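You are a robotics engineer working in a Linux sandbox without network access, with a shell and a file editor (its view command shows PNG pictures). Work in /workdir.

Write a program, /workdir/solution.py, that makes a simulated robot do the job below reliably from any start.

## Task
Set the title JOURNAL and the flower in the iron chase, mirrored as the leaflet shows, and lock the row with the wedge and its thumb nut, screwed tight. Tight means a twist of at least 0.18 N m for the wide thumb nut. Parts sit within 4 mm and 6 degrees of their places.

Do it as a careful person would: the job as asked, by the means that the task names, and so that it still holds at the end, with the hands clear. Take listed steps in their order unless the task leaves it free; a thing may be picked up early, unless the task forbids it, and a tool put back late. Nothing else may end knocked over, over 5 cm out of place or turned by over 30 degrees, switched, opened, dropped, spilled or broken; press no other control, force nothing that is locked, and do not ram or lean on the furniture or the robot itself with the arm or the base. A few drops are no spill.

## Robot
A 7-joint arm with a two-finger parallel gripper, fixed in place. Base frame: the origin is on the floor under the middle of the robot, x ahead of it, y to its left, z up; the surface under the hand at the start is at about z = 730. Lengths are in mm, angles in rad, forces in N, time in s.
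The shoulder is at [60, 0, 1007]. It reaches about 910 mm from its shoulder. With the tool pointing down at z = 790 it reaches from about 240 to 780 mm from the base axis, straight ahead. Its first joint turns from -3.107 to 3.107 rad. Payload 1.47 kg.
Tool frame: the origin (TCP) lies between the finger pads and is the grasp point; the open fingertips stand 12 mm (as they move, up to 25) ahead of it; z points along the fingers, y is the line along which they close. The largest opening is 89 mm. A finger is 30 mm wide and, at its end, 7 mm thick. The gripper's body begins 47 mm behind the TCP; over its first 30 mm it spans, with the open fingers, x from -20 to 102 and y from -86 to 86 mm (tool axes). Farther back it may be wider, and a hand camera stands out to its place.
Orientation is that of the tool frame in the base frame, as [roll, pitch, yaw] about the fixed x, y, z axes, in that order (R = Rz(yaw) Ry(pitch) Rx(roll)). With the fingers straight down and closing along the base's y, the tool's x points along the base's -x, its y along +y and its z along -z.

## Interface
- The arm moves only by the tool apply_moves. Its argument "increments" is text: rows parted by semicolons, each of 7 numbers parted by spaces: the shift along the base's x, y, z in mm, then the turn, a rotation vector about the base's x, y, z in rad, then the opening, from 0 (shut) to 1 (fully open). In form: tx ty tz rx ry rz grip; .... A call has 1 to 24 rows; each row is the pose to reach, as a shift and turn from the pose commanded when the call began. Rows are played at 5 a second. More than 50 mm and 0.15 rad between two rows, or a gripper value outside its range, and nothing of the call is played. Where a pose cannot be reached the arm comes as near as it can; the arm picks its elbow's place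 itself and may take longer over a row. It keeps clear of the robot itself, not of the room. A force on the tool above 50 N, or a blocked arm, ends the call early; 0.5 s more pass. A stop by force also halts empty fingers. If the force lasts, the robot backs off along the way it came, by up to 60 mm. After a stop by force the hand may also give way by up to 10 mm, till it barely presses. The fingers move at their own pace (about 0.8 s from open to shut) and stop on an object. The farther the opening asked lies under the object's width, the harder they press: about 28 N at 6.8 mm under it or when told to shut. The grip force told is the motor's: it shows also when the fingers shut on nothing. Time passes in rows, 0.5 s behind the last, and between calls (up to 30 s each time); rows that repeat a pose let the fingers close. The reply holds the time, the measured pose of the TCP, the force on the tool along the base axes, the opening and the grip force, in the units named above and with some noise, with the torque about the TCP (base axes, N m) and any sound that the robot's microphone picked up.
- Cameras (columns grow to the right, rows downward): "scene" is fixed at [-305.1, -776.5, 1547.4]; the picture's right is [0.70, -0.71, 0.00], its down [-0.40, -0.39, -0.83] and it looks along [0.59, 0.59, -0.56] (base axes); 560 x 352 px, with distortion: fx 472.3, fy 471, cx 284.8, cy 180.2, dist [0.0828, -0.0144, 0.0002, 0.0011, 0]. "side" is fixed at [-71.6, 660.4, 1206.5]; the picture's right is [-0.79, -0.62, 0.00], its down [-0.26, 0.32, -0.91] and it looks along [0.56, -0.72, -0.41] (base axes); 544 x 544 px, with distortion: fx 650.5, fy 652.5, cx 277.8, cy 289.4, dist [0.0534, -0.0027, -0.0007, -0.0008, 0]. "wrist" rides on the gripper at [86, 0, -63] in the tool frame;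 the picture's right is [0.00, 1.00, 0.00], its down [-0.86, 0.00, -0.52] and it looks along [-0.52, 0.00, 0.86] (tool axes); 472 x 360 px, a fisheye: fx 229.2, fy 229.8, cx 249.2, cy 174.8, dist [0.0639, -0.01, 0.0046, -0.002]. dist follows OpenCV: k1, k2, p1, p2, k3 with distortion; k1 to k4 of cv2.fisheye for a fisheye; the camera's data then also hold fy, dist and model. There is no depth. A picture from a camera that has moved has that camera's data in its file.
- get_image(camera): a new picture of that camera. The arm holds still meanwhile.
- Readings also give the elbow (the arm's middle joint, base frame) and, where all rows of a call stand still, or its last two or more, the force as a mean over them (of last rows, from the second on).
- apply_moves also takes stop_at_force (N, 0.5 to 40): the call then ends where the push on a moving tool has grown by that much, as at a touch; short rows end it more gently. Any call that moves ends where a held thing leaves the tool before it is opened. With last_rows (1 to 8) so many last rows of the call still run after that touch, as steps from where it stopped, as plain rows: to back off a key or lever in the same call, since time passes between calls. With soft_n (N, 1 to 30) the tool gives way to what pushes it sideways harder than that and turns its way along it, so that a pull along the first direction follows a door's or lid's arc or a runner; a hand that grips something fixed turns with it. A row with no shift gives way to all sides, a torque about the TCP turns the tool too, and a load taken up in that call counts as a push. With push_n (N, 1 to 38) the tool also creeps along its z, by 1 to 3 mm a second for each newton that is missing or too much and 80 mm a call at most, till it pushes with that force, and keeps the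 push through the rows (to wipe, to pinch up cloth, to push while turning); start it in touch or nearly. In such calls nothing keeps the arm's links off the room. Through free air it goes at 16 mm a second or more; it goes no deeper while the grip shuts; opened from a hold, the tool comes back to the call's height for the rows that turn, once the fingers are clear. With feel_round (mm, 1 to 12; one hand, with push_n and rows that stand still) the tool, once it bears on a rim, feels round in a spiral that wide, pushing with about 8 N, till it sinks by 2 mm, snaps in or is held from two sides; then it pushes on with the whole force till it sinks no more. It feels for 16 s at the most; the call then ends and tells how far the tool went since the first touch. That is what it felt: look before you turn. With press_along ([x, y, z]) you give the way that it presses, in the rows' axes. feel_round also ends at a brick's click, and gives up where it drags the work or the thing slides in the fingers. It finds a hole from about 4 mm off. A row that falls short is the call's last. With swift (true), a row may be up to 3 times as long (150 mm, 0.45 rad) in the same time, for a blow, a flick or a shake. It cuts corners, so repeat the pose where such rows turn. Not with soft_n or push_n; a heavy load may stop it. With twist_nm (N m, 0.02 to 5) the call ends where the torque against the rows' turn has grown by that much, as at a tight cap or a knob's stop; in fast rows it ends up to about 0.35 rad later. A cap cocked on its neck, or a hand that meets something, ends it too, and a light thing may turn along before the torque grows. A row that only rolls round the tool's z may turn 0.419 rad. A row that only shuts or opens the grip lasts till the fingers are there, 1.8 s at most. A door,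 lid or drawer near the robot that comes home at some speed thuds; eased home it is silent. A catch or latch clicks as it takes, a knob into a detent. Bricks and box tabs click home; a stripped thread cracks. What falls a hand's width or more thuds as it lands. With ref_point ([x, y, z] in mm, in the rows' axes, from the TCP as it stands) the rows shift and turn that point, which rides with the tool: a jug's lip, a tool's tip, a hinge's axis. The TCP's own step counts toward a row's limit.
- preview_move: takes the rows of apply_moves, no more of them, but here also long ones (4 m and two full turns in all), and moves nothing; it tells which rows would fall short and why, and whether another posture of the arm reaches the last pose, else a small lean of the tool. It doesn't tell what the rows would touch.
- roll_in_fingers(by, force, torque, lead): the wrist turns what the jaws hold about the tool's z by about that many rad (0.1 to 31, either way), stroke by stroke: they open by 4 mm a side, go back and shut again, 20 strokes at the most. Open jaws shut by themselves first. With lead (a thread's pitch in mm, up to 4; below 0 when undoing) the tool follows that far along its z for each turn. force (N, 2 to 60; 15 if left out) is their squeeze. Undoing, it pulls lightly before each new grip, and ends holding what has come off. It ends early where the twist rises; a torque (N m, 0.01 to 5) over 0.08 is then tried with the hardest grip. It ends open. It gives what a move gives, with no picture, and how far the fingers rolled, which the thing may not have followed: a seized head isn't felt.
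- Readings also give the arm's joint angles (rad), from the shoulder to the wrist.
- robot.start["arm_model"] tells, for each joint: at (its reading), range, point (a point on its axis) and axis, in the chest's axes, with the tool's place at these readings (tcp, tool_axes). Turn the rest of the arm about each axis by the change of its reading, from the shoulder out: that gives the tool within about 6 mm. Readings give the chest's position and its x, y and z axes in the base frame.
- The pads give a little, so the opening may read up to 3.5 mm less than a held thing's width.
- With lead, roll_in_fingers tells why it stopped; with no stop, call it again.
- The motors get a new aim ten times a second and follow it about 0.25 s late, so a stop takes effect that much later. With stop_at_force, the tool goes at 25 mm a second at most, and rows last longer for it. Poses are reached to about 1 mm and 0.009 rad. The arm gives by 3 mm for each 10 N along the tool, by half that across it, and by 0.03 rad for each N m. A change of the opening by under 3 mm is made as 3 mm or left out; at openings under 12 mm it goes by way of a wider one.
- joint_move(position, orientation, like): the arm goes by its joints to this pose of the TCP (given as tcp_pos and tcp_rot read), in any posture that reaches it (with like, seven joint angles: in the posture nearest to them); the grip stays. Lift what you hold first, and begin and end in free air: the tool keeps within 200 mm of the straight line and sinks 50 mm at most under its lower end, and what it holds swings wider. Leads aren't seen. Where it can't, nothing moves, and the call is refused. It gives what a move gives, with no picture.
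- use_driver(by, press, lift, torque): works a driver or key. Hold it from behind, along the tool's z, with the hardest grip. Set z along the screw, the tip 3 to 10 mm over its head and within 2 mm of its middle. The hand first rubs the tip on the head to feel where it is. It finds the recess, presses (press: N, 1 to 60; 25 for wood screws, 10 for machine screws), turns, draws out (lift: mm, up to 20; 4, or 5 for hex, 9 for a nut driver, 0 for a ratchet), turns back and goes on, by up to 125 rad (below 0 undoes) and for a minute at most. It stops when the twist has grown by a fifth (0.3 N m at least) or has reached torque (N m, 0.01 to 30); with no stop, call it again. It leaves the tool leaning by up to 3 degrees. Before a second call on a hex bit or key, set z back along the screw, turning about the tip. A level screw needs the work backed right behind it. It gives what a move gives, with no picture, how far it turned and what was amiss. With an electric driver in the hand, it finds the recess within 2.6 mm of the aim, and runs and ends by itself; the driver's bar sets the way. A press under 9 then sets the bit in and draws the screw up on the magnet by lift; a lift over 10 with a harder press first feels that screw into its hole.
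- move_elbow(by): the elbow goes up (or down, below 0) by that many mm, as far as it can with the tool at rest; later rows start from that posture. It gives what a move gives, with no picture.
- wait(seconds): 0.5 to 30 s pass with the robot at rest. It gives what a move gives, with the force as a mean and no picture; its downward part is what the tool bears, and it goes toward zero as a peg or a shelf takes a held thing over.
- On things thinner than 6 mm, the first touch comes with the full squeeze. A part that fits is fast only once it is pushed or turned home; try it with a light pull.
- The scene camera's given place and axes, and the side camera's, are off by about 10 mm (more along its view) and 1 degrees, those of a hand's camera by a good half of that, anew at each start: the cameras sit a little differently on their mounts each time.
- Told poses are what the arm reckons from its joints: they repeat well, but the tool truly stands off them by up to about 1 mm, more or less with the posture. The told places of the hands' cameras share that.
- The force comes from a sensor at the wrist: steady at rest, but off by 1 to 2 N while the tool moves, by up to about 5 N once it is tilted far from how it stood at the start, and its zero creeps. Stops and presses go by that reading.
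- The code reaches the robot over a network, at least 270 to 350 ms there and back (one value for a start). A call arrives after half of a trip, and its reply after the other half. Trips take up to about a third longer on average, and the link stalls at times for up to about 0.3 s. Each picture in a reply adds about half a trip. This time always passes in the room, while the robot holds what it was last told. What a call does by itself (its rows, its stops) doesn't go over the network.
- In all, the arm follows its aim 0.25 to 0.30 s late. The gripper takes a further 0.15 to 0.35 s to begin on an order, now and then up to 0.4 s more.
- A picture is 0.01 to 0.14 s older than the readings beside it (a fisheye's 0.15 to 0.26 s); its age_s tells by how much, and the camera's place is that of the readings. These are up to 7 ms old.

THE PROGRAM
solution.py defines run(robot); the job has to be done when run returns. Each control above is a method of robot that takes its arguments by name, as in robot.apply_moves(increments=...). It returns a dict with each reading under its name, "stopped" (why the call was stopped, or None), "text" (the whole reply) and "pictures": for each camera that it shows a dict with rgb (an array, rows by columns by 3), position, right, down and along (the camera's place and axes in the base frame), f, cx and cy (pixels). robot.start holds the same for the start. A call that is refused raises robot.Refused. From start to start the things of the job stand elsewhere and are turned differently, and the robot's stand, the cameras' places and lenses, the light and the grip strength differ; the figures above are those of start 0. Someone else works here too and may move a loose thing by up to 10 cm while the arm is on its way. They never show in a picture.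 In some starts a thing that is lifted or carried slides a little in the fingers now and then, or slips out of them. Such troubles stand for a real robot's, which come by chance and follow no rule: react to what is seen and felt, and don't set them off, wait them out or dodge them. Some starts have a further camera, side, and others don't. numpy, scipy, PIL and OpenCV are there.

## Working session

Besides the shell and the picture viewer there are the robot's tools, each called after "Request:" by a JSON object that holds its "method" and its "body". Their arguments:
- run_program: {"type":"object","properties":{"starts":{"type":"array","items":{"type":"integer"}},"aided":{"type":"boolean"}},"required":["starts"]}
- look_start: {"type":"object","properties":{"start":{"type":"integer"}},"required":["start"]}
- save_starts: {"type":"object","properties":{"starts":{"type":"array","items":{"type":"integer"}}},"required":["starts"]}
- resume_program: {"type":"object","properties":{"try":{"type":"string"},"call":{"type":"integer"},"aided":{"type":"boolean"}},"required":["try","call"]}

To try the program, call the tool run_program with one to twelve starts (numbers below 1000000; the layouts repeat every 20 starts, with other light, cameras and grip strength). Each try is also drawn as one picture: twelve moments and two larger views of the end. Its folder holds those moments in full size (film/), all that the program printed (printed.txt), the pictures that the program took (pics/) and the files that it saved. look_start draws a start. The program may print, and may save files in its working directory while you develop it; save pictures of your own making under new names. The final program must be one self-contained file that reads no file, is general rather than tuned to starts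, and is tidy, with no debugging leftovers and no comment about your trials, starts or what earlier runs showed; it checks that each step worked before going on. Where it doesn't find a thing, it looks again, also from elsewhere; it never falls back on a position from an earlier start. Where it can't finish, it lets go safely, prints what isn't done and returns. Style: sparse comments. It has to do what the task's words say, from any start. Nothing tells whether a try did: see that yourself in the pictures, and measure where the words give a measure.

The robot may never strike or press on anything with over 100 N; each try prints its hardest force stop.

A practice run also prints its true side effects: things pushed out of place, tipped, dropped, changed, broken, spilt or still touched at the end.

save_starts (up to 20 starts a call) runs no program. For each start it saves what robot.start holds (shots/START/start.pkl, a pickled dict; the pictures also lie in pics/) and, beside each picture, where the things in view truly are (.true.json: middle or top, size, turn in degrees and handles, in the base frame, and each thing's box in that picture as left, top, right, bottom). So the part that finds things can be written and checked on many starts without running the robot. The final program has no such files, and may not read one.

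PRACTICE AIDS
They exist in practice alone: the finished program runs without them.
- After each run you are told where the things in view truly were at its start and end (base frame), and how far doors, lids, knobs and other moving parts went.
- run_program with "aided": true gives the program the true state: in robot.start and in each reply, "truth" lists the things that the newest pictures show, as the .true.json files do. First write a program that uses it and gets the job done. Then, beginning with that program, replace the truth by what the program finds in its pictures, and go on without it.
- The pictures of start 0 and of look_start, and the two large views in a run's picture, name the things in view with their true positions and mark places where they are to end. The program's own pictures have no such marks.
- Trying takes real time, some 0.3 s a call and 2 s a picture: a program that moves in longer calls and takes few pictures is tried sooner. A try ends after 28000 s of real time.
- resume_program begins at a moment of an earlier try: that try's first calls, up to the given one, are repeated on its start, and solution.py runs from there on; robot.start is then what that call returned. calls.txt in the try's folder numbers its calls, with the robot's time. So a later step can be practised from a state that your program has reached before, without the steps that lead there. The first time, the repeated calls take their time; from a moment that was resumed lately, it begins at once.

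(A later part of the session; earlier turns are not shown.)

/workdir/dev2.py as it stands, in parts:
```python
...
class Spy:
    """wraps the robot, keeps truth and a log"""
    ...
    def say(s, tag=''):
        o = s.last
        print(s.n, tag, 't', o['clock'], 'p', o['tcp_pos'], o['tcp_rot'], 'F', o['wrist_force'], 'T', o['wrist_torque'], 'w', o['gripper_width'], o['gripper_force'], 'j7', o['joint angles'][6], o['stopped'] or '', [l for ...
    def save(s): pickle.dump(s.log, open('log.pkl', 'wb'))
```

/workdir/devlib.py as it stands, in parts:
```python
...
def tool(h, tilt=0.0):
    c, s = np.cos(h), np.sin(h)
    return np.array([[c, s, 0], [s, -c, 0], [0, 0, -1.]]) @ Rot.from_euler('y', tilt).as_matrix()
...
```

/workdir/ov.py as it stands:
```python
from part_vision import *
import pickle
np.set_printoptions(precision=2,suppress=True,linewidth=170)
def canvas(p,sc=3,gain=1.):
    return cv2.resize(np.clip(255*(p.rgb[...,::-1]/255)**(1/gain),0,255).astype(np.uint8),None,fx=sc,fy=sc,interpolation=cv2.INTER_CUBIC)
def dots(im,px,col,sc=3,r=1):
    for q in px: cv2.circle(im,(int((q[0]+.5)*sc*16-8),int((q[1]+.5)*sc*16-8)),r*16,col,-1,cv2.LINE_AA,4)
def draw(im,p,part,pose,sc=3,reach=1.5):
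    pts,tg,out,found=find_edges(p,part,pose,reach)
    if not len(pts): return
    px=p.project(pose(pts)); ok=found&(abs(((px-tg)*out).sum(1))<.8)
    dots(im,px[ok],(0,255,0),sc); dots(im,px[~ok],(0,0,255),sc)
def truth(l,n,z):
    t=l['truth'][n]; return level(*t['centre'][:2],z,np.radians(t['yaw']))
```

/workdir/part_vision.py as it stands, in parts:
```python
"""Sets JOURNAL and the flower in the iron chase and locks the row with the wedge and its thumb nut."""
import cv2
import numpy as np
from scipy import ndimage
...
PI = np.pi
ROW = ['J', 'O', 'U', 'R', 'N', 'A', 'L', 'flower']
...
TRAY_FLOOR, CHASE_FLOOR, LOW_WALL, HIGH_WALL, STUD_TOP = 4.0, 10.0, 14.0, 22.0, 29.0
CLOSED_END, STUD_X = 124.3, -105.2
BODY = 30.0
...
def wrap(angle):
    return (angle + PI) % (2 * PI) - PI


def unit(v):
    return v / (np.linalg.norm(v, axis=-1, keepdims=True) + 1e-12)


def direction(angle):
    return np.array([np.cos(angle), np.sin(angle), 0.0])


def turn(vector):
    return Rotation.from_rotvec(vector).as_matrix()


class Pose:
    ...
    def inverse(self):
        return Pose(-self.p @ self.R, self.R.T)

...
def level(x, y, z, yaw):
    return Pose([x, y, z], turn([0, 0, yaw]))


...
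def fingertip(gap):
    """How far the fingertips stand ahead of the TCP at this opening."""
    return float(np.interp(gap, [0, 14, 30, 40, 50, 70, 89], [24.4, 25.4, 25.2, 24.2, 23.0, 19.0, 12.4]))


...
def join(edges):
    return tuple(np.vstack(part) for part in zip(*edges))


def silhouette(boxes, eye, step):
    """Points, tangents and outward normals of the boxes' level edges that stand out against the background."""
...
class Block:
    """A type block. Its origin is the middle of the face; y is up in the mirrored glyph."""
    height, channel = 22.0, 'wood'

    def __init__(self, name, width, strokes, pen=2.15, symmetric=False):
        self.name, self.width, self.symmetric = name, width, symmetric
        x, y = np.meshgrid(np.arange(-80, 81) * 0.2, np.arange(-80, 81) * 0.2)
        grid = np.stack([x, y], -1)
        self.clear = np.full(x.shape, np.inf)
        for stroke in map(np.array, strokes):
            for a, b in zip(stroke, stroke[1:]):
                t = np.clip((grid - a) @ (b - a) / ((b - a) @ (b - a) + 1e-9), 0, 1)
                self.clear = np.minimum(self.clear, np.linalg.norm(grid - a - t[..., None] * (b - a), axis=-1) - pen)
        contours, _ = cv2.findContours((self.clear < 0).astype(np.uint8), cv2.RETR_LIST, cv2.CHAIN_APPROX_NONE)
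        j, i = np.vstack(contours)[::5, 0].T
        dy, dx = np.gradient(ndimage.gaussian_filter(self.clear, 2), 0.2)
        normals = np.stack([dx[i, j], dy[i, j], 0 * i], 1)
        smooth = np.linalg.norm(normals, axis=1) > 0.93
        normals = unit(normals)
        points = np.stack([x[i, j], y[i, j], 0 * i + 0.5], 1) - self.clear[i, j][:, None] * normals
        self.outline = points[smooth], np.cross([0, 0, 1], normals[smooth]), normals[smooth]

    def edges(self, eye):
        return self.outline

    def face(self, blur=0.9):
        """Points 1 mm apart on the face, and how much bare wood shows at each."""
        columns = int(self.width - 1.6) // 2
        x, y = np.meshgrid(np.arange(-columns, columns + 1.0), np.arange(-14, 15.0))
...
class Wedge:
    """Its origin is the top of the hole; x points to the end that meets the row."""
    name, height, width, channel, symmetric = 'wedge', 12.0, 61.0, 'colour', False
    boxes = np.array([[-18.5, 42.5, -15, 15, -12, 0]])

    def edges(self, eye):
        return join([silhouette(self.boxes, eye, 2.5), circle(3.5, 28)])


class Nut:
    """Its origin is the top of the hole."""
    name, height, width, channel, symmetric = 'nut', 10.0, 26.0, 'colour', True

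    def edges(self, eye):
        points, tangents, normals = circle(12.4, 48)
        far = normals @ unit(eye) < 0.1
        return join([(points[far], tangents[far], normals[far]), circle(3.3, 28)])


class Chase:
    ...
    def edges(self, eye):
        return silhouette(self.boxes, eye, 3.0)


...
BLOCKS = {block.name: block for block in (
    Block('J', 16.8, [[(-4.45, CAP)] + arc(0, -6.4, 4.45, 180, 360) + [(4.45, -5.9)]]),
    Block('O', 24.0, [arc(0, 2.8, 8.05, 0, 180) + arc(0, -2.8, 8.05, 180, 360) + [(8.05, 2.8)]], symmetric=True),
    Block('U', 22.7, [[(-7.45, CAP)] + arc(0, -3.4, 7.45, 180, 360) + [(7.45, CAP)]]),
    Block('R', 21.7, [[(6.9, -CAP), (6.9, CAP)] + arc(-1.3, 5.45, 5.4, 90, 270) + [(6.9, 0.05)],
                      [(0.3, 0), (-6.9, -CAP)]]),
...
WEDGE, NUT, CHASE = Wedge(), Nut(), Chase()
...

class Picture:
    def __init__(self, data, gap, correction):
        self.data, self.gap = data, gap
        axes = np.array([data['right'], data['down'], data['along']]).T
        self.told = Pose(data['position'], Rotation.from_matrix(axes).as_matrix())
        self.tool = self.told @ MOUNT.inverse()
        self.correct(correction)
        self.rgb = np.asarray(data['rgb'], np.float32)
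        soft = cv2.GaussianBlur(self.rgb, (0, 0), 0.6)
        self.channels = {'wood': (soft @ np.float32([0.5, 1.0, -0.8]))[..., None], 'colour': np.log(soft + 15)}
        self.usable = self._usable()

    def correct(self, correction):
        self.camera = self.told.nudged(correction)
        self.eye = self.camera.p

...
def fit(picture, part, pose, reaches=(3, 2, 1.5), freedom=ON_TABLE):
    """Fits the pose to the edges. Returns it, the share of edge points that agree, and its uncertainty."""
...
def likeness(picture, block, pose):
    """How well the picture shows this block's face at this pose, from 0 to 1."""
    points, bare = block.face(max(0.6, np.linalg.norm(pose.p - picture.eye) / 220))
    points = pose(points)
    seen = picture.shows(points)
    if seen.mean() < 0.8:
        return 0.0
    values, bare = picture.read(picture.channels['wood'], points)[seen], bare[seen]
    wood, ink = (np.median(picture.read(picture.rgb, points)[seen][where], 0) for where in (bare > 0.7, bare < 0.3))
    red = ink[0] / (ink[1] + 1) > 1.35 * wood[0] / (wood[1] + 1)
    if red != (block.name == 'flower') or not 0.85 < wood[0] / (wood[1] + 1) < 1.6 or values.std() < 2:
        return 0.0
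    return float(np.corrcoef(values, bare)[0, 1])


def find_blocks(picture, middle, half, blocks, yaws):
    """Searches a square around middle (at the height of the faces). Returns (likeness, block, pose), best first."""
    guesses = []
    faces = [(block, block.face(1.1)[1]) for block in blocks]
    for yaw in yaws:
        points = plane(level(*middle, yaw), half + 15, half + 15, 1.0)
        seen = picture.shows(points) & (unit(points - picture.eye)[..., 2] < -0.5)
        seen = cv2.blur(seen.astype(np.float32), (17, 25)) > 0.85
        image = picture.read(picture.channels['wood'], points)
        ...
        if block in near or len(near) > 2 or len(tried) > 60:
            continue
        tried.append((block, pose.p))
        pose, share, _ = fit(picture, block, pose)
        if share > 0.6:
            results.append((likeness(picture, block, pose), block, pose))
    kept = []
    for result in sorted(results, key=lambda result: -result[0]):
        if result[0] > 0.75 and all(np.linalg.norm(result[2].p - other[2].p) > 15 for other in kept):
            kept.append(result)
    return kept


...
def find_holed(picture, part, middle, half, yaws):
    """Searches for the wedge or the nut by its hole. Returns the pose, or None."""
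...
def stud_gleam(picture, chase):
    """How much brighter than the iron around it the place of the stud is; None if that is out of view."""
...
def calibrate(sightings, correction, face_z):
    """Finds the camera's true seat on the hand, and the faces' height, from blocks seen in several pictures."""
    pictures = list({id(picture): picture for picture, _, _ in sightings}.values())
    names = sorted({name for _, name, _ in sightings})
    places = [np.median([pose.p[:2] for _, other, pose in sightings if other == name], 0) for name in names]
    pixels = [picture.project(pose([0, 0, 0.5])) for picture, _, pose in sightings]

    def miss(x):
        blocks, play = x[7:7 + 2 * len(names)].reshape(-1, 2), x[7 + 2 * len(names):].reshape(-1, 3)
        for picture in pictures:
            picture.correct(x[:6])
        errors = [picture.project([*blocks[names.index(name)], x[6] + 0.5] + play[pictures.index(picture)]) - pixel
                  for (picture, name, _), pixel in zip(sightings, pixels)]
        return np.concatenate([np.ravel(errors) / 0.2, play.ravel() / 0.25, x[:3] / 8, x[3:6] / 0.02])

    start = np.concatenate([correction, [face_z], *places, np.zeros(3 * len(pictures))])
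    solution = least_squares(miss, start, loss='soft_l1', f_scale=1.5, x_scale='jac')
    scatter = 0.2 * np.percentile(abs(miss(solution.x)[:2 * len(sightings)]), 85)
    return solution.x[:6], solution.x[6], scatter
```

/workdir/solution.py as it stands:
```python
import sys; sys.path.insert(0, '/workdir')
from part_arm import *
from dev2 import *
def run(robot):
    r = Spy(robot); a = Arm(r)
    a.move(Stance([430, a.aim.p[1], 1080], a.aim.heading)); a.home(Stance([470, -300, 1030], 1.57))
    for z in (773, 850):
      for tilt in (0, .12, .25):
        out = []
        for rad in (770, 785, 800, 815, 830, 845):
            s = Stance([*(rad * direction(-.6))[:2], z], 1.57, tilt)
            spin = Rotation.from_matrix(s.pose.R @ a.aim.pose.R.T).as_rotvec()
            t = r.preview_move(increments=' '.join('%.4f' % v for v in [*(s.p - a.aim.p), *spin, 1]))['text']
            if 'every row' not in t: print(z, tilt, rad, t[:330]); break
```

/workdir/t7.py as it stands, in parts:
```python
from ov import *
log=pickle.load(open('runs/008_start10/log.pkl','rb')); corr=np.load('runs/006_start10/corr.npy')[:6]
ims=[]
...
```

```bash
cd /workdir && python3 - <<'EOF'
s=open('part_vision.py').read()
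s=s.replace('''    height, channel = 22.0, 'wood'

    def __init__(self, name, width''','''    height, depth, channel = 22.0, BODY, 'wood'
    grip_point = (0, 0, -7.5)

    def __init__(self, name, width''')
s=s.replace('''np.stack([x[i, j], y[i, j], 0 * i + 0.5], 1)''','''np.stack([x[i, j], y[i, j], 0 * i], 1)''')
s=s.replace('''    def edges(self, eye):
        return self.outline
''','''    def edges(self, eye):
        """The glyph stands 1 mm proud: its foot shows on the near side, its top on the far side."""
        points, tangents, normals = self.outline
        far = (normals * (eye - points)).sum(1) < 0
        return points + np.outer(far, [0, 0, 1]), tangents, normals
''')
s=s.replace('''    name, height, width, channel, symmetric = 'wedge', 12.0, 61.0, 'colour', False
''','''    name, height, width, depth, channel, symmetric = 'wedge', 12.0, 61.0, BODY, 'colour', False
    grip_point = (12, 0, -6)
''')
s=s.replace('''    name, height, width, channel, symmetric = 'nut', 10.0, 26.0, 'colour', True
''','''    name, height, width, depth, channel, symmetric = 'nut', 10.0, 25.6, 25.6, 'colour', True
    grip_point = (0, 0, -7.5)
''')
s=s.replace('''        return silhouette(self.boxes, eye, 3.0)
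''','''        """The outline, without the middle of a far end, which the parts may hide."""
        edges = silhouette(self.boxes, eye, 3.0)
        x, y, _ = edges[0].T
        hidden = (abs(y) < 22) & (x * (x - eye[0]) > 0)
        return tuple(values[~hidden] for values in edges)
''')
a=s.index("    wood, ink = (np.median"); b=s.index("def find_blocks")
s=s[:a]+'''    wood, ink = (np.median(picture.read(picture.rgb, points)[seen][where], 0) + 1 for where in (bare > 0.7, bare < 0.3))
    redness = ink[0] / ink[1] * wood[1] / wood[0]
    if (redness > 1.35) != (block.name == 'flower') or not 0.85 < wood[0] / wood[1] < 1.6 or values.std() < 2:
        return 0.0
    flaws = [wood[2] / wood[1] - 0.9, (ink @ WOODINESS) / max(wood @ WOODINESS, 1) - 0.68, 0.85 - redness]
    return float(np.corrcoef(values, bare)[0, 1] - np.maximum(flaws, 0).sum())


'''+s[b:]
s=s.replace("(soft @ np.float32([0.5, 1.0, -0.8]))","(soft @ WOODINESS)")
s=s.replace("\n\n\nclass Picture:","\nWOODINESS = np.float32([0.5, 1.0, -0.8])\n\n\nclass Picture:")
s=s.replace("if result[0] > 0.75 and all(","if result[0] > 0.72 and all(")
s=s.replace("x[:3] / 8, x[3:6] / 0.02])","x[:3] / 10, x[3:6] / 0.02])")
s=s.replace("loss='soft_l1', f_scale=1.5, x_scale='jac')","loss='soft_l1', f_scale=1.5, x_scale='jac')\n    solution = least_squares(miss, solution.x, loss='cauchy', f_scale=2.0, x_scale='jac')")
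open('part_vision.py','w').write(s)
EOF
cat > part_arm.py <<'EOF'
from part_vision import *


# ---------------------------------------------------------------- the arm

FULL_OPENING = 89.0
ARM_LENGTH, WRIST_OFFSET, HAND_LENGTH = 636.0, 76.0, 247.0


class Setback(Exception):
    """A step has not worked."""


class Stance:
    """A tool pose with the fingers down: the heading is the camera's side, a tilt raises the camera."""

    def __init__(self, p, heading, tilt=0.0):
        self.p, self.heading, self.tilt = np.array(p, float), heading, tilt
        self.pose = Pose(p, turn([0, 0, heading]) @ np.diag([1.0, -1, -1]) @ turn([0, tilt, 0]))

    @staticmethod
    def of(pose, rough_heading):
        heading = np.arctan2(pose.R[0, 1], -pose.R[1, 1])
        return Stance(pose.p, rough_heading + wrap(heading - rough_heading), np.arctan2(pose.R[2, 0], -pose.R[2, 2]))

    def shifted(self, by):
        return Stance(self.p + by, self.heading, self.tilt)

    def raised(self, by):
        return self.shifted([0, 0, by])

    def at_height(self, z):
        return self.raised(z - self.p[2])

    def turned(self, angle, about):
        return Stance(about + turn([0, 0, angle]) @ (self.p - about), self.heading + angle, self.tilt)

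    def toward(self, other, share):
        return Stance(self.p + share * (other.p - self.p), self.heading + share * (other.heading - self.heading),
                      self.tilt + share * (other.tilt - self.tilt))


def azimuth(p):
    return np.arctan2(p[1], p[0])


def distance(a, b):
    return float(np.hypot(a[0] - b[0], a[1] - b[1]))


class Arm:
    def __init__(self, robot):
        self.robot, self.correction = robot, np.zeros(6)
        self.shoulder = np.add(robot.start['chest position'], robot.start['arm_model']['point'][0])
        self.read(robot.start)
        self.aim, self.trust, self.opening = self.stance, 1, self.width

    def read(self, reply):
        self.stopped, self.width = reply.get('stopped'), reply['gripper_width']
        self.force, self.torque = np.array(reply['wrist_force']), np.array(reply['wrist_torque'])
        self.joints = np.array(reply['joint angles'])
        pose = Pose(reply['tcp_pos'], Rotation.from_euler('xyz', reply['tcp_rot']).as_matrix())
        self.stance = Stance.of(pose, azimuth(pose.p) - self.joints[6])

    def overreach(self, stance):
        axis = stance.pose.R[:, 2]
        wrist = stance.p - HAND_LENGTH * axis - self.shoulder
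        return np.hypot(np.linalg.norm(np.cross(wrist, axis)) - WRIST_OFFSET, wrist @ axis) - ARM_LENGTH

    def within_reach(self, stance):
        while self.overreach(stance) > 0:
            stance = stance.shifted(-3 * direction(azimuth(stance.p - self.shoulder)))
        return stance

    def play(self, stances, **options):
        """Plays rows, and keeps track of the commanded pose, which the readings show only roughly."""
        rows = []
        for stance in stances:
            spin = Rotation.from_matrix(stance.pose.R @ self.aim.pose.R.T).as_rotvec()
            numbers = [*(stance.p - self.aim.p), *spin, np.clip(self.opening / FULL_OPENING, 0, 1)]
            rows.append(' '.join(f'{number:.4f}' for number in numbers))
        self.read(self.robot.apply_moves(increments=';'.join(rows), **options))
        last = stances[-1]
        seen = Stance.of(self.stance.pose, self.stance.heading if self.stopped else last.heading)
        off = np.linalg.norm(seen.p - last.p) + 60 * np.hypot(seen.heading - last.heading, seen.tilt - last.tilt)
        if self.stopped or off > 4:
            self.aim, self.trust = seen, 1
            return False
        self.trust = min(self.trust + 1, 8)
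        self.aim = last.toward(seen, 1 / self.trust if np.linalg.norm(self.force) < 3 else 0)
        return True

    def glide(self, *targets, step=40.0, **options):
        """Goes in straight lines. Returns False where the robot stopped short."""
        path, start = [], self.aim
        for target in targets:
            swing = np.hypot(target.heading - start.heading, target.tilt - start.tilt)
            count = int(np.ceil(max(np.linalg.norm(target.p - start.p) / step, swing / 0.13) - 1e-3))
            path += [start.toward(target, (k + 1) / count) for k in range(count)]
            start = target
        path.append(start)
        return all(self.play(path[k:k + 24], **options) or (not self.stopped and k + 24 < len(path))
                   for k in range(0, len(path), 24))

    def move(self, *targets, step=40.0):
        if not self.glide(*targets, step=step) and (self.stopped or not self.glide(targets[-1], step=step)):
            raise Setback(self.stopped or 'the arm fell short')

    def feel(self, target, step=0.8, force=3.5):
        """Creeps to the target. Returns False at a touch."""
        return self.glide(target, step=step, stop_at_force=force)

    def grip(self, opening):
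        self.opening = opening
        self.play([self.aim] * 3)

    def roll(self, angle, torque):
        """Screws down. Returns True where the twist rose to the torque."""
        self.read(self.robot.roll_in_fingers(by=angle, force=60, torque=torque, lead=1.0))
        self.aim, self.trust, self.opening = self.stance, 1, self.width
        return 'torque asked' in (self.stopped or '')

    def unwind(self, stance):
        """Goes by the joints, into the posture with the elbow up."""
        bearing = azimuth(stance.p)
        self.read(self.robot.joint_move(
            position=stance.p.tolist(), orientation=Rotation.from_matrix(stance.pose.R).as_euler('xyz').tolist(),
            like=[bearing, 0, 0, 1.9, 0, 1.2, wrap(bearing - stance.heading)]))
        self.aim, self.trust = self.stance, 1

    def look(self):
        picture = Picture(self.robot.get_image(camera='wrist')['pictures']['wrist'], self.width, self.correction)
        self.bias = picture.tool @ self.stance.pose.inverse()
        return picture

    def as_seen(self):
        """The tool's pose in the camera's reckoning, which differs a little from the readings."""
        return self.bias @ self.stance.pose

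    def stance_for(self, pose):
        return Stance.of(self.bias.inverse() @ pose, self.aim.heading)
EOF
cat > part_job.py <<'EOF'
from part_arm import *


# ---------------------------------------------------------------- the job

ALL_YAWS = np.radians(np.arange(0, 360, 10))
PARTS = {**BLOCKS, 'wedge': WEDGE, 'nut': NUT}
LEADING = 0.15
CLEARANCE = 5.0
TIGHT, TIGHTER = 0.21, 0.28


def spiral(spacing, radius):
    spots = [spacing * np.array([i + j / 2, j * 0.866, 0]) for i in range(-4, 5) for j in range(-4, 5)]
    return sorted((spot for spot in spots if np.linalg.norm(spot) <= radius), key=lambda spot: np.hypot(spot[0], 1.3 * spot[1]))


def search(picture, part, guess, half, yaws):
    """Looks for one part around a guess. Returns its pose, or None."""
    if part in (WEDGE, NUT):
        return find_holed(picture, part, guess.p, half, np.sort(np.append(yaws, np.add(yaws, 0.087))))
    for _, block, pose in find_blocks(picture, guess.p, half, BLOCKS.values(), yaws):
        if block is part:
            return aligned(part, pose, guess.yaw)
    return None


def aligned(part, pose, yaw):
    """Of the poses that look alike, the one turned most like yaw."""
    period = PI / 2 if part.name == 'flower' else PI
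    return pose @ level(0, 0, 0, period * round(wrap(yaw - pose.yaw) / period) * part.symmetric)


def meeting_point(sightings):
    """The point nearest to the lines of sight from the pictures to the poses."""
    planes = [np.eye(3) - np.outer(*[unit(pose.p - picture.eye)] * 2) for picture, pose in sightings]
    return np.linalg.solve(sum(planes), sum(across @ pose.p for across, (_, pose) in zip(planes, sightings)))


class Typesetter:
    def __init__(self, robot):
        self.arm = Arm(robot)
        self.table = 730.0
        self.places, self.homes = {}, {}
        self.chase, self.rear = None, 500.0
        self.holding, self.held = None, None
        self.done = []

    # ------------------------------------------------------------ getting about

    def clear(self, stance):
        """Is the stance in reach, with the camera clear of the leaflet behind the chase?"""
        ahead = np.cos(stance.heading)
        return self.arm.overreach(stance) < 0 and (ahead < 0.35 or stance.p[0] + 110 * ahead < self.rear)

    def travel(self, target):
        """Goes over everything on the table, and swings the camera round only well short of the leaflet."""
        arm, cruise = self.arm, self.table + 82
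        start = arm.within_reach(arm.aim.at_height(max(arm.aim.p[2], cruise)))
        heading = start.heading + wrap(target.heading - start.heading)
        if abs(heading - azimuth(target.p)) > 3.2:
            heading -= 2 * PI * np.sign(heading)
        end = arm.within_reach(Stance([*target.p[:2], max(target.p[2], cruise)], heading, target.tilt))
        route = [start, end]
        if np.cos(np.linspace(start.heading, heading, 20)).max() > 0.5:
            route[1:1] = [stance.shifted([min(0, self.rear - 125 - stance.p[0]), 0, 0]) for stance in route]
        arm.move(*route, step=25 if self.holding else 45)

    def view(self, point, heading, height, back=0.0, tilt=0.0):
        self.travel(Stance([*(point - back * direction(heading))[:2], self.table + height], heading, tilt))
        return self.arm.look()

    # ------------------------------------------------------------ finding things

    def overview(self):
        arm = self.arm
        side = 1 if arm.aim.p[1] > 0 else -1
        arm.opening = FULL_OPENING
        arm.move(arm.aim, Stance([min(arm.aim.p[0], 430), arm.aim.p[1], self.table + 350], arm.aim.heading))
        arm.unwind(Stance([470, 330 * side, self.table + 300], PI / 2))
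        return [self.view(np.array([470, y * side, 0]), PI / 2, 300) for y in (330, 110, -110, -330)]

    def blocks_in(self, picture, half):
        middle = picture.eye - 0.3 * (picture.eye[2] - self.table) * direction(picture.tool.yaw)
        return find_blocks(picture, [*middle[:2], self.table + TRAY_FLOOR + Block.height], half, BLOCKS.values(), ALL_YAWS)

    def survey(self):
        """Finds the chase and the groups of blocks from high up, then lists each group from nearer."""
        pictures = self.overview()
        score, self.chase = find_chase(pictures, [500, 0, self.table + 18], 280)
        if score < 0.6:
            raise Setback('the chase is not to be seen')
        self.chase = self.chase.at_height(self.table)
        self.rear = self.chase.p[0] + 160
        found = [result for picture in pictures for result in self.blocks_in(picture, 260)]
        points = [pose.p for score, block, pose in found if score > 0.8 and block.name not in 'JLT']
        groups = []
        while points and len(groups) < 3:
            group = max(([p for p in points if distance(p, q) < 170] for q in points), key=len)
            groups.append((np.min(group, 0) + np.max(group, 0)) / 2)
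            points = [p for p in points if distance(p, groups[-1]) > 200]
        if not groups:
            raise Setback('no type is to be seen')
        groups.sort(key=lambda middle: distance(middle, self.arm.aim.p))
        pictures = [self.view(middle, PI / 2, 150) for middle in groups]
        self.take_stock(pictures)
        self.tune_camera(groups[::-1])
        for picture in pictures:
            picture.correct(self.arm.correction)
        self.take_stock(pictures)
        self.homes = dict(self.places)
        self.find_chase(known=False)

    def take_stock(self, pictures):
        found = [result for picture in pictures for result in self.blocks_in(picture, 170)]
        upright = np.angle(sum(np.exp(1j * pose.yaw) for _, block, pose in found if not block.symmetric))
        for _, block, pose in sorted(found, key=lambda result: result[0] + 0.1 * np.cos(result[2].yaw - upright)):
            self.places[block.name] = aligned(block, pose, upright)
        for picture in pictures:
            for part in (WEDGE, NUT):
                guess = level(*picture.tool.p[:2], self.table + TRAY_FLOOR + part.height, upright)
                pose = search(picture, part, guess, 170, ALL_YAWS)
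                if pose:
                    self.places[part.name] = pose
        print('stock', {n: (p.p[:2].round(), round(np.degrees(p.yaw))) for n, p in self.places.items()})  #D

    def tune_camera(self, groups):
        """Looks at one group of blocks from many sides to find how the camera really sits."""
        for middle in groups * 2:
            names = [name for name, pose in self.places.items() if name in BLOCKS and distance(pose.p, middle) < 130]
            if len(names) < 3:
                continue
            middle = np.mean([self.places[name].p for name in names], 0)
            side = np.sign(middle[1])
            pictures = [self.view(middle, side * heading, *rest) for heading, *rest in (
                (1.57, 150, -10), (2.9, 82, 20), (1.57, 82, 30), (1.57, 120, -50, 0.4), (1.57, 120, -30, -0.25),
                (-1.57, 150, 50), (-1.57, 82, 10), (-1.57, 120, -50, 0.4))]
            correction, face_z = self.arm.correction, self.table + TRAY_FLOOR + Block.height
            for half in (30, 25, 25):
                sightings = [(picture, name, pose) for picture in pictures for name in names for _, _, pose in find_blocks(
                    picture, [*self.places[name].p[:2], face_z], half, [BLOCKS[name]], [self.places[name].yaw])[:1]]
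                if len(sightings) < 8:
                    break
                correction, face_z, scatter = calibrate(sightings, correction, face_z)
                print('cal', len(sightings), correction * [1, 1, 1, 57, 57, 57], round(face_z, 2), round(scatter, 2))  #D
            if len(sightings) >= 15 and scatter < 0.45:
                self.arm.correction, self.table = correction, face_z - TRAY_FLOOR - Block.height
                return
        raise Setback('the camera could not be checked on the type')

    def flip(self):
        """The hand's turn against the chase that keeps the camera away from the leaflet."""
        def cost(flip):
            heading = self.chase.yaw + flip
            return abs(wrap(heading - azimuth(self.chase.p))) + 10 * (np.cos(heading) > 0.15)
        return min((0.0, PI), key=cost)

    def track_chase(self, picture, freedom=(3, 3, 1.5, 0, 0, 0.02)):
        """Refines the chase's pose. Returns False if it isn't where it was."""
        pose, share, doubt = fit(picture, CHASE, self.chase, (5, 3, 1.5, 1.5), freedom)
        change = self.chase.inverse() @ pose
        print('  track', change.p, '%.4f %.2f' % (change.yaw, share), doubt[[0, 1, 2]], '%.4f' % doubt[5])  #D
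        if share < 0.75 or np.hypot(*change.p[:2]) > 3 or abs(change.yaw) > 0.025:
            return False
        self.chase = pose
        return True

    def find_chase(self, known=True):
        for attempt in range(6):
            height = 160 if attempt < 3 else 230
            picture = self.view(self.chase.p, self.chase.yaw + self.flip(), height, -25)
            if known and self.track_chase(picture):
                return
            score, rough = find_chase([picture], [*self.chase.p[:2], self.table + 18], 140)
            if score < 0.5:
                continue
            results = []
            for end in (0, PI):
                guess = level(*rough.p[:2], self.table, rough.yaw + end)
                pose, share, _ = fit(picture, CHASE, guess, (8, 5, 3, 1.5, 1.5), (8, 8, 1.5, 0, 0, 0.05))
                gleam = min(stud_gleam(picture, pose) or 1, 2.5)
                results.append((share + 0.2 * gleam + 0.4 * known * np.cos(pose.yaw - self.chase.yaw), share, pose))
            print('chase', round(score, 2), [(round(r[0], 2), round(r[1], 2), r[2].p, round(np.degrees(r[2].yaw), 1)) for r in results])  #D
            _, share, self.chase = max(results, key=lambda result: result[0])
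            known = known or share > 0.85
        raise Setback('the chase is not to be found')

    def side_view(self, pose):
        """A heading from which to look at a part without turning the camera to the leaflet."""
        heading = pose.yaw + self.flip()
        return heading if abs(np.cos(heading)) < 0.6 else np.copysign(PI / 2, np.sin(heading))

    def inspect(self, part, guess):
        """Looks at a part from two places. Returns its pose, or None."""
        for _ in range(3):
            heading, height = self.side_view(guess), guess.p[2] - self.table
            near_yaws = guess.yaw + np.radians([0, -10, 10])
            above = self.view(guess.p, heading, height + 85, 55)
            first = search(above, part, guess, 20, near_yaws) or search(above, part, guess, 130, ALL_YAWS)
            if not first:
                return None
            if distance(first.p, guess.p) < 40:
                aside = self.view(first.p, heading, 82, -5)
                second = search(aside, part, first, 15, [first.yaw])
                if second and distance(first.p, second.p) < 12:
                    point = meeting_point([(above, first), (aside, second)])
                    print('  seen', part.name, point - [0, 0, self.table + part.height], first.p - point, second.p - point, '%.3f' % wrap(first.yaw - second.yaw))  #D
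                    return level(*point, first.yaw + wrap(second.yaw - first.yaw) / 2 * (part is not NUT))
            guess = first
        return None

    def leads(self, part):
        """Places where the part may be: where it was, then around there, then anywhere."""
        known = self.places.get(part.name)
        z = self.table + TRAY_FLOOR + part.height
        if known:
            yield known
        spots = [pose.p for pose in (known, self.homes.get(part.name), self.chase) if pose]
        spots += [np.array([self.chase.p[0], y, 0]) for y in (330, 160, -160, -330)]
        for heading in (PI / 2, -PI / 2):
            for spot in spots:
                picture = self.view(spot, heading, 170)
                pose = search(picture, part, level(*picture.tool.p[:2], z, known.yaw if known else 0), 190, ALL_YAWS)
                if pose:
                    yield pose

    def locate(self, part):
        self.arm.opening = 60
        for lead in self.leads(part):
            pose = self.inspect(part, lead)
            if pose:
                self.places[part.name] = pose
                return pose
        raise Setback(f'the {part.name} is not to be found')

    # ------------------------------------------------------------ picking up

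    def grasp_stance(self, part, pose, flip, tilt):
        tip = Stance(pose(part.grip_point), pose.yaw + flip, tilt)
        return tip.shifted(-fingertip(BODY) * tip.pose.R[:, 2])

    def pick_up(self, part):
        """Takes the part in the grip that suits the chase, by way of a handier place if need be."""
        for _ in range(3):
            pose = self.locate(part)
            if part is NUT:
                pose = level(*pose.p, self.arm.aim.heading - self.flip())
            flips = self.flip() + np.array([0, PI, PI / 2, -PI / 2])[:2 if part is WEDGE else 4]
            grips = [(flip, sign * tilt) for tilt in np.arange(0, 0.56, 0.05) for flip in flips for sign in (1, -1)]
            grips.sort(key=lambda grip: abs(grip[1]) * (1 if grip[1] > 0 else 2) + 0.5 * abs(np.sin(grip[0])))
            grips = [grip for grip in grips if self.clear(self.grasp_stance(part, pose, *grip))]
            if not grips:
                raise Setback(f'the {part.name} is out of reach')
            self.grasp(part, pose, *grips[0])
            if grips[0] == (flips[0], 0):
                return
            self.put_aside()
        raise Setback(f'the {part.name} could not be gripped squarely')

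    def grasp(self, part, pose, flip, tilt):
        arm = self.arm
        width = part.depth if abs(np.sin(flip)) < 0.5 else part.width
        arm.opening = width + 12
        stance = self.grasp_stance(part, pose, flip, tilt)
        if abs(wrap(stance.heading - arm.aim.heading)) > 0.3 or tilt:
            self.travel(stance)
            arm.look()
        stance = arm.stance_for(stance.pose)
        arm.move(stance.at_height(arm.aim.p[2]), stance.at_height(max(stance.p[2], self.table + 46) + 12))
        if not arm.feel(stance, step=2.0, force=4):
            raise Setback(f'the fingers met something beside the {part.name}')
        arm.grip(0)
        R.say('gripped ' + part.name)  #D
        if abs(arm.width - width) > 1.4:
            raise Setback(f'the fingers missed the {part.name}')
        held = arm.as_seen().inverse() @ pose
        square = Rotation.from_matrix(stance.pose.R.T @ pose.R).as_matrix()
        self.holding, self.held = part, Pose(held.p * [1, 0, 1], square)
        self.carry(lambda: arm.move(arm.within_reach(stance.at_height(self.table + 82)), step=12))

    def carry(self, motion):
        """Makes a move with the part in hand, and notes where it was lost if it is gone."""
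        try:
            motion()
        finally:
            if self.arm.width < 10:
                part, self.holding = self.holding, None
                R.say('LOST ' + part.name)  #D
                lost = self.arm.stance.pose @ self.held
                self.places[part.name] = level(*lost.p[:2], self.table + TRAY_FLOOR + part.height, lost.yaw)
                raise Setback(f'the {part.name} slipped from the fingers')

    def put_aside(self):
        """Sets what the hand holds on a free spot of a tray, square to the robot."""
        arm, part = self.arm, self.holding
        others = [pose.p for name, pose in self.places.items() if name != part.name and name not in self.done]
        homes = [pose.p for pose in self.homes.values()]
        choices = []
        for spot in [(a + b) / 2 for a in homes for b in homes if distance(a, b) < 180]:
            for yaw in (-PI / 2, PI / 2):
                goal = level(*spot[:2], self.table + TRAY_FLOOR + part.height, yaw)
                stance = Stance.of(goal @ self.held.inverse(), arm.aim.heading)
                if self.clear(stance) and arm.overreach(self.grasp_stance(part, goal, 0, 0)) < -20:
                    room = min([distance(spot, other) for other in others] + [40 + part.width / 2])
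                    effort = distance(spot, arm.aim.p) + 60 * abs(stance.heading - arm.aim.heading)
                    choices.append((room - effort / 100, goal, stance))
        _, goal, stance = max(choices, key=lambda choice: choice[0])
        self.carry(lambda: self.travel(stance))
        stance = Stance.of(stance.pose, arm.aim.heading)
        if arm.feel(stance.raised(6), step=2.0):
            arm.feel(stance.raised(-3))
        self.let_go()
        self.places[part.name] = goal

    def let_go(self):
        self.arm.grip(self.arm.width + 10)
        self.holding = None
        self.arm.move(self.arm.within_reach(self.arm.aim.raised(28)), step=14)

    # ------------------------------------------------------------ setting

    def hover(self, place):
        """Brings the held part over a place in the chase. Returns the stance that would put it there."""
        arm, part = self.arm, self.holding
        for _ in range(3):
            stance = Stance.of(self.chase @ place @ self.held.inverse(), arm.aim.heading)
            if not self.clear(stance):
                break
            self.carry(lambda: self.travel(stance))
            picture = arm.look()
            if not self.track_chase(picture, (1.5, 1.5, 1.5, 0, 0, 0.003)):
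                self.carry(self.find_chase)
                continue
            pose, share, doubt = fit(picture, part, picture.tool @ self.held, (5, 3, 2, 1.5), (3, 0.3, 3, 0, 0.08, 0))
            slide = picture.tool.inverse()(pose.p) - self.held.p
            print('  held', part.name, slide, 'lean %.3f share %.2f' % (pose.lean, share), doubt, 'n', R.n)  #D
            goal = self.chase.at_height(self.table) @ place
            return arm.stance_for(goal @ self.held.inverse())
        raise Setback('the chase has been moved')

    def lower(self, stance, above, tries, slack=2.0):
        """Feels down to a stance from this far above it, trying each in turn where the part lands on something."""
        arm = self.arm
        arm.move(stance.at_height(arm.aim.p[2]))
        if arm.aim.p[2] > stance.p[2] + above:
            self.carry(lambda: arm.feel(stance.raised(above), step=2.5))
        for k, attempt in enumerate(tries):
            if k:
                self.carry(lambda: arm.move(arm.aim.raised(2), attempt.at_height(arm.aim.p[2] + 2)))
            self.carry(lambda: arm.feel(attempt.raised(-slack)))
            print('  lower', k, 'left %.1f' % (arm.stance.p[2] - stance.p[2]), arm.force)  #D
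            if arm.stance.p[2] < stance.p[2] + slack:
                return attempt
        raise Setback(f'the {self.holding.name} does not go down')

    def front(self, block):
        """Where along the chase the block's side toward the closed end belongs."""
        return CLOSED_END - sum(BLOCKS[name].width + LEADING for name in ROW[:ROW.index(block.name)]) - LEADING

    def in_chase(self, picture, block, x):
        """The block's pose in the chase, if it stands in the channel near x the right way up."""
        guess = self.chase @ Pose([x, 0, CHASE_FLOOR + block.height])
        for _, _, pose in find_blocks(picture, guess.p, 25, [block], [guess.yaw]):
            pose = self.chase.inverse() @ pose
            if abs(pose.p[1]) < 2.5 and abs(pose.yaw) < 0.09:
                return pose
        return None

    def view_chase(self, x):
        self.arm.opening = 70
        for _ in range(2):
            picture = self.view(self.chase([x, 0, 0]), self.chase.yaw + self.flip(), 115, 35)
            if self.track_chase(picture):
                return picture
            self.find_chase()
        raise Setback('the chase does not stay put')

    def push(self, block, start, end):
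        """Slides a block along the channel with the shut fingers."""
        arm = self.arm
        reach = block.width / 2 + 15
        chase = self.chase.at_height(self.table)
        behind, home = (arm.stance_for(Stance(chase([x - reach, 0, CHASE_FLOOR + 4 + fingertip(0)]),
                                              arm.aim.heading + wrap(2 * (chase.yaw - arm.aim.heading)) / 2).pose)
                        for x in (max(start - 3.5, STUD_X + 20 + reach), end))
        arm.opening = 0
        arm.move(behind.at_height(arm.aim.p[2]), behind.raised(24))
        if not arm.feel(behind, step=1.5):
            raise Setback(f'the fingers found no room behind the {block.name}')
        free = arm.feel(home, step=1.0)
        print('  pushed', block.name, free, 'short %.1f' % ((home.p - arm.stance.p) @ chase.R[:, 0]))  #D
        back = arm.aim.shifted(-2.5 * chase.R[:, 0])
        arm.move(back, back.raised(30), step=12)

    def set_block(self, block):
        x = self.front(block) - block.width / 2
        entry = self.front(block) - 19
        self.pick_up(block)
        stance = self.hover(Pose([entry, 0, CHASE_FLOOR + block.height]))
        shifts = [self.chase.R @ [0, dy, 0] for dy in (0, 0.6, -0.6, 1.2, -1.2, 1.9, -1.9)]
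        self.lower(stance, 15, [stance.shifted(shift) for shift in shifts], slack=4)
        self.let_go()
        self.places[block.name] = self.chase @ Pose([entry, 0, CHASE_FLOOR + block.height])
        for _ in range(3):
            self.push(block, entry, x + EXTRA)
            pose = self.in_chase(self.view_chase(x), block, x)
            if not pose:
                break
            print('  row', block.name, pose.p - [x, 0, 32], '%.3f' % pose.yaw)  #D
            entry = pose.p[0]
            if entry > x - 1.5:
                return
        raise Setback(f'the {block.name} does not stand in its place')

    def set_wedge(self):
        arm = self.arm
        self.pick_up(WEDGE)
        seat = self.hover(Pose([STUD_X, 0, CHASE_FLOOR + WEDGE.height]))
        threaded = seat.raised(12)
        threaded = self.lower(threaded, 14, [threaded.shifted(self.chase.R @ spot) for spot in spiral(1.2, 3.3)])
        seat = threaded.raised(-12)
        hole = seat.pose(self.held.p)
        self.lower(seat, 12, [seat.turned(angle, hole).shifted(self.chase.R @ [dx, 0, 0])
                              for dx in (0, 0.5, -0.5) for angle in (0, 0.013, -0.013, 0.026, -0.026)])
        self.let_go()
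        self.view_chase(STUD_X + 20)

    def set_nut(self):
        arm = self.arm
        self.pick_up(NUT)
        first = azimuth(self.chase.p) + 2.6
        place = level(STUD_X, 0, STUD_TOP - 1 + NUT.height, 0)
        place = place @ level(0, 0, 0, first - self.flip() - self.chase.yaw)
        start = self.hover(place)
        for spot in spiral(1.2, 2.5):
            stance = start.shifted(self.chase.R @ spot)
            self.lower(stance, 5, [stance], slack=3)
            stance = stance.at_height(arm.stance.p[2])
            middle = stance.pose(self.held.p)
            arm.glide(*[stance.turned(-k * 0.125, middle).raised(-0.3 - k * 0.02) for k in range(1, 13)], twist_nm=0.15)
            R.say('turned')  #D
            if not arm.feel(arm.aim.raised(3), step=0.4, force=3):
                break
            R.say('not caught')  #D
            arm.move(stance.raised(4))
        else:
            raise Setback('the nut does not take the thread')
        R.say('caught')  #D
        arm.grip(38)
        self.holding = None
        z = arm.aim.p[2]
        torque = TIGHT
        for stroke in range(40):
            arm.move(Stance([*middle[:2], max(z - 0.24 * stroke, start.p[2] - 6)], first))
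            if arm.roll(1.5, torque) or torque == TIGHTER:
                R.say('tight')  #D
                if torque == TIGHTER:
                    break
                torque = TIGHTER
        else:
            raise Setback('the nut does not come tight')
        arm.move(arm.aim.raised(30), step=12)
        self.view_chase(STUD_X + 20)

    # ------------------------------------------------------------ the whole

    def recover(self):
        if self.holding:
            self.put_aside()
        else:
            if self.arm.opening == 0 and self.arm.width > 5:
                self.arm.grip(self.arm.width + 10)
            self.arm.glide(self.arm.within_reach(self.arm.aim.at_height(max(self.arm.aim.p[2], self.table + 82))), step=15)

    def attempt(self, name, step):
        for _ in range(4):
            try:
                step()
                self.done.append(name)
                return True
            except Setback as setback:
                print(f'{name}: {setback}')
                R.say('SETBACK')  #D
                self.recover()
        return False

    def work(self):
        steps = [('survey', self.survey)] + [(name, lambda name=name: self.set_block(BLOCKS[name])) for name in ROW]
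        steps += [('wedge', self.set_wedge), ('nut', self.set_nut)]
        for name, step in steps:
            if not self.attempt(name, step):
                break
        return [name for name, _ in steps if name not in self.done]


EXTRA = 0.0


def run(robot):
    global R; robot = R = Spy(robot); import atexit  #D
    try:  #D
        left = Typesetter(robot).work()
    finally: R.save()  #D
    print('Not done: ' + ', '.join(left) if left else 'The row is set and locked.')
EOF
cat > build.py <<'EOF'
import sys,re
final=len(sys.argv)>1
out=''
for f in ('part_vision.py','part_arm.py','part_job.py'):
    t=open(f).read(); t=re.sub(r'^from part_\w+ import \*\n','',t); out+=t
if final: out=''.join(l for l in out.splitlines(True) if not l.rstrip().endswith('#D'))
else: out=out.replace('import cv2\n',"import sys; sys.path.insert(0, '/workdir')\nfrom dev2 import Spy\nimport cv2\n",1)
open('solution.py','w').write(out); compile(out,'solution.py','exec'); print(len(out.splitlines()),'lines')
EOF
python3 - <<'EOF'
s=open('/workdir/part_arm.py').read()
s=s.replace('''        self.bias = picture.tool @ self.stance.pose.inverse()
''','''        self.bias = picture.tool.p - self.stance.p
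''').replace("return self.bias @ self.stance.pose","return self.stance.pose.shifted(self.bias)").replace("Stance.of(self.bias.inverse() @ pose, self.aim.heading)","Stance.of(pose.shifted(-self.bias), self.aim.heading)")
open('/workdir/part_arm.py','w').write(s)
s=open('/workdir/part_job.py').read().replace("EXTRA = 0.0","EXTRA = 2.5")
open('/workdir/part_job.py','w').write(s)
from ov import *
log=pickle.load(open('runs/008_start10/log.pkl','rb'))
for l in log[::2]:
    p=Picture(l['pic'],l['gap'],np.zeros(6)); R=Rotation.from_euler('xyz',l['o']['tcp_rot']).as_matrix()
    print(p.tool.p-l['o']['tcp_pos'], 1000*Rotation.from_matrix(R.T@p.tool.R).as_rotvec())
EOF
python3 build.py
```

```text
[ 0.78 -0.16 -0.02] [1.94 1.11 2.37]
[ 0.67 -0.53  0.2 ] [-0.83  0.3   2.33]
[ 0.85  0.23 -0.07] [0.19 0.5  1.11]
[ 0.49 -0.18 -0.17] [ 1.22 -0.37 -0.07]
[ 0.79 -0.2  -0.15] [ 1.46 -0.61 -0.09]
[ 0.63 -0.23 -0.1 ] [1.49 0.01 0.57]
[ 0.92 -0.14 -0.06] [ 0.   -0.76  1.08]
[ 0.58 -0.24 -0.05] [ 0.49 -1.09  1.17]
[ 0.55 -0.26 -0.47] [0.81 1.11 1.31]
[ 0.64 -0.18  0.13] [ 0.79 -0.02  0.82]
[ 0.52 -0.29  0.11] [0.91 0.18 0.96]
1123 lines
```

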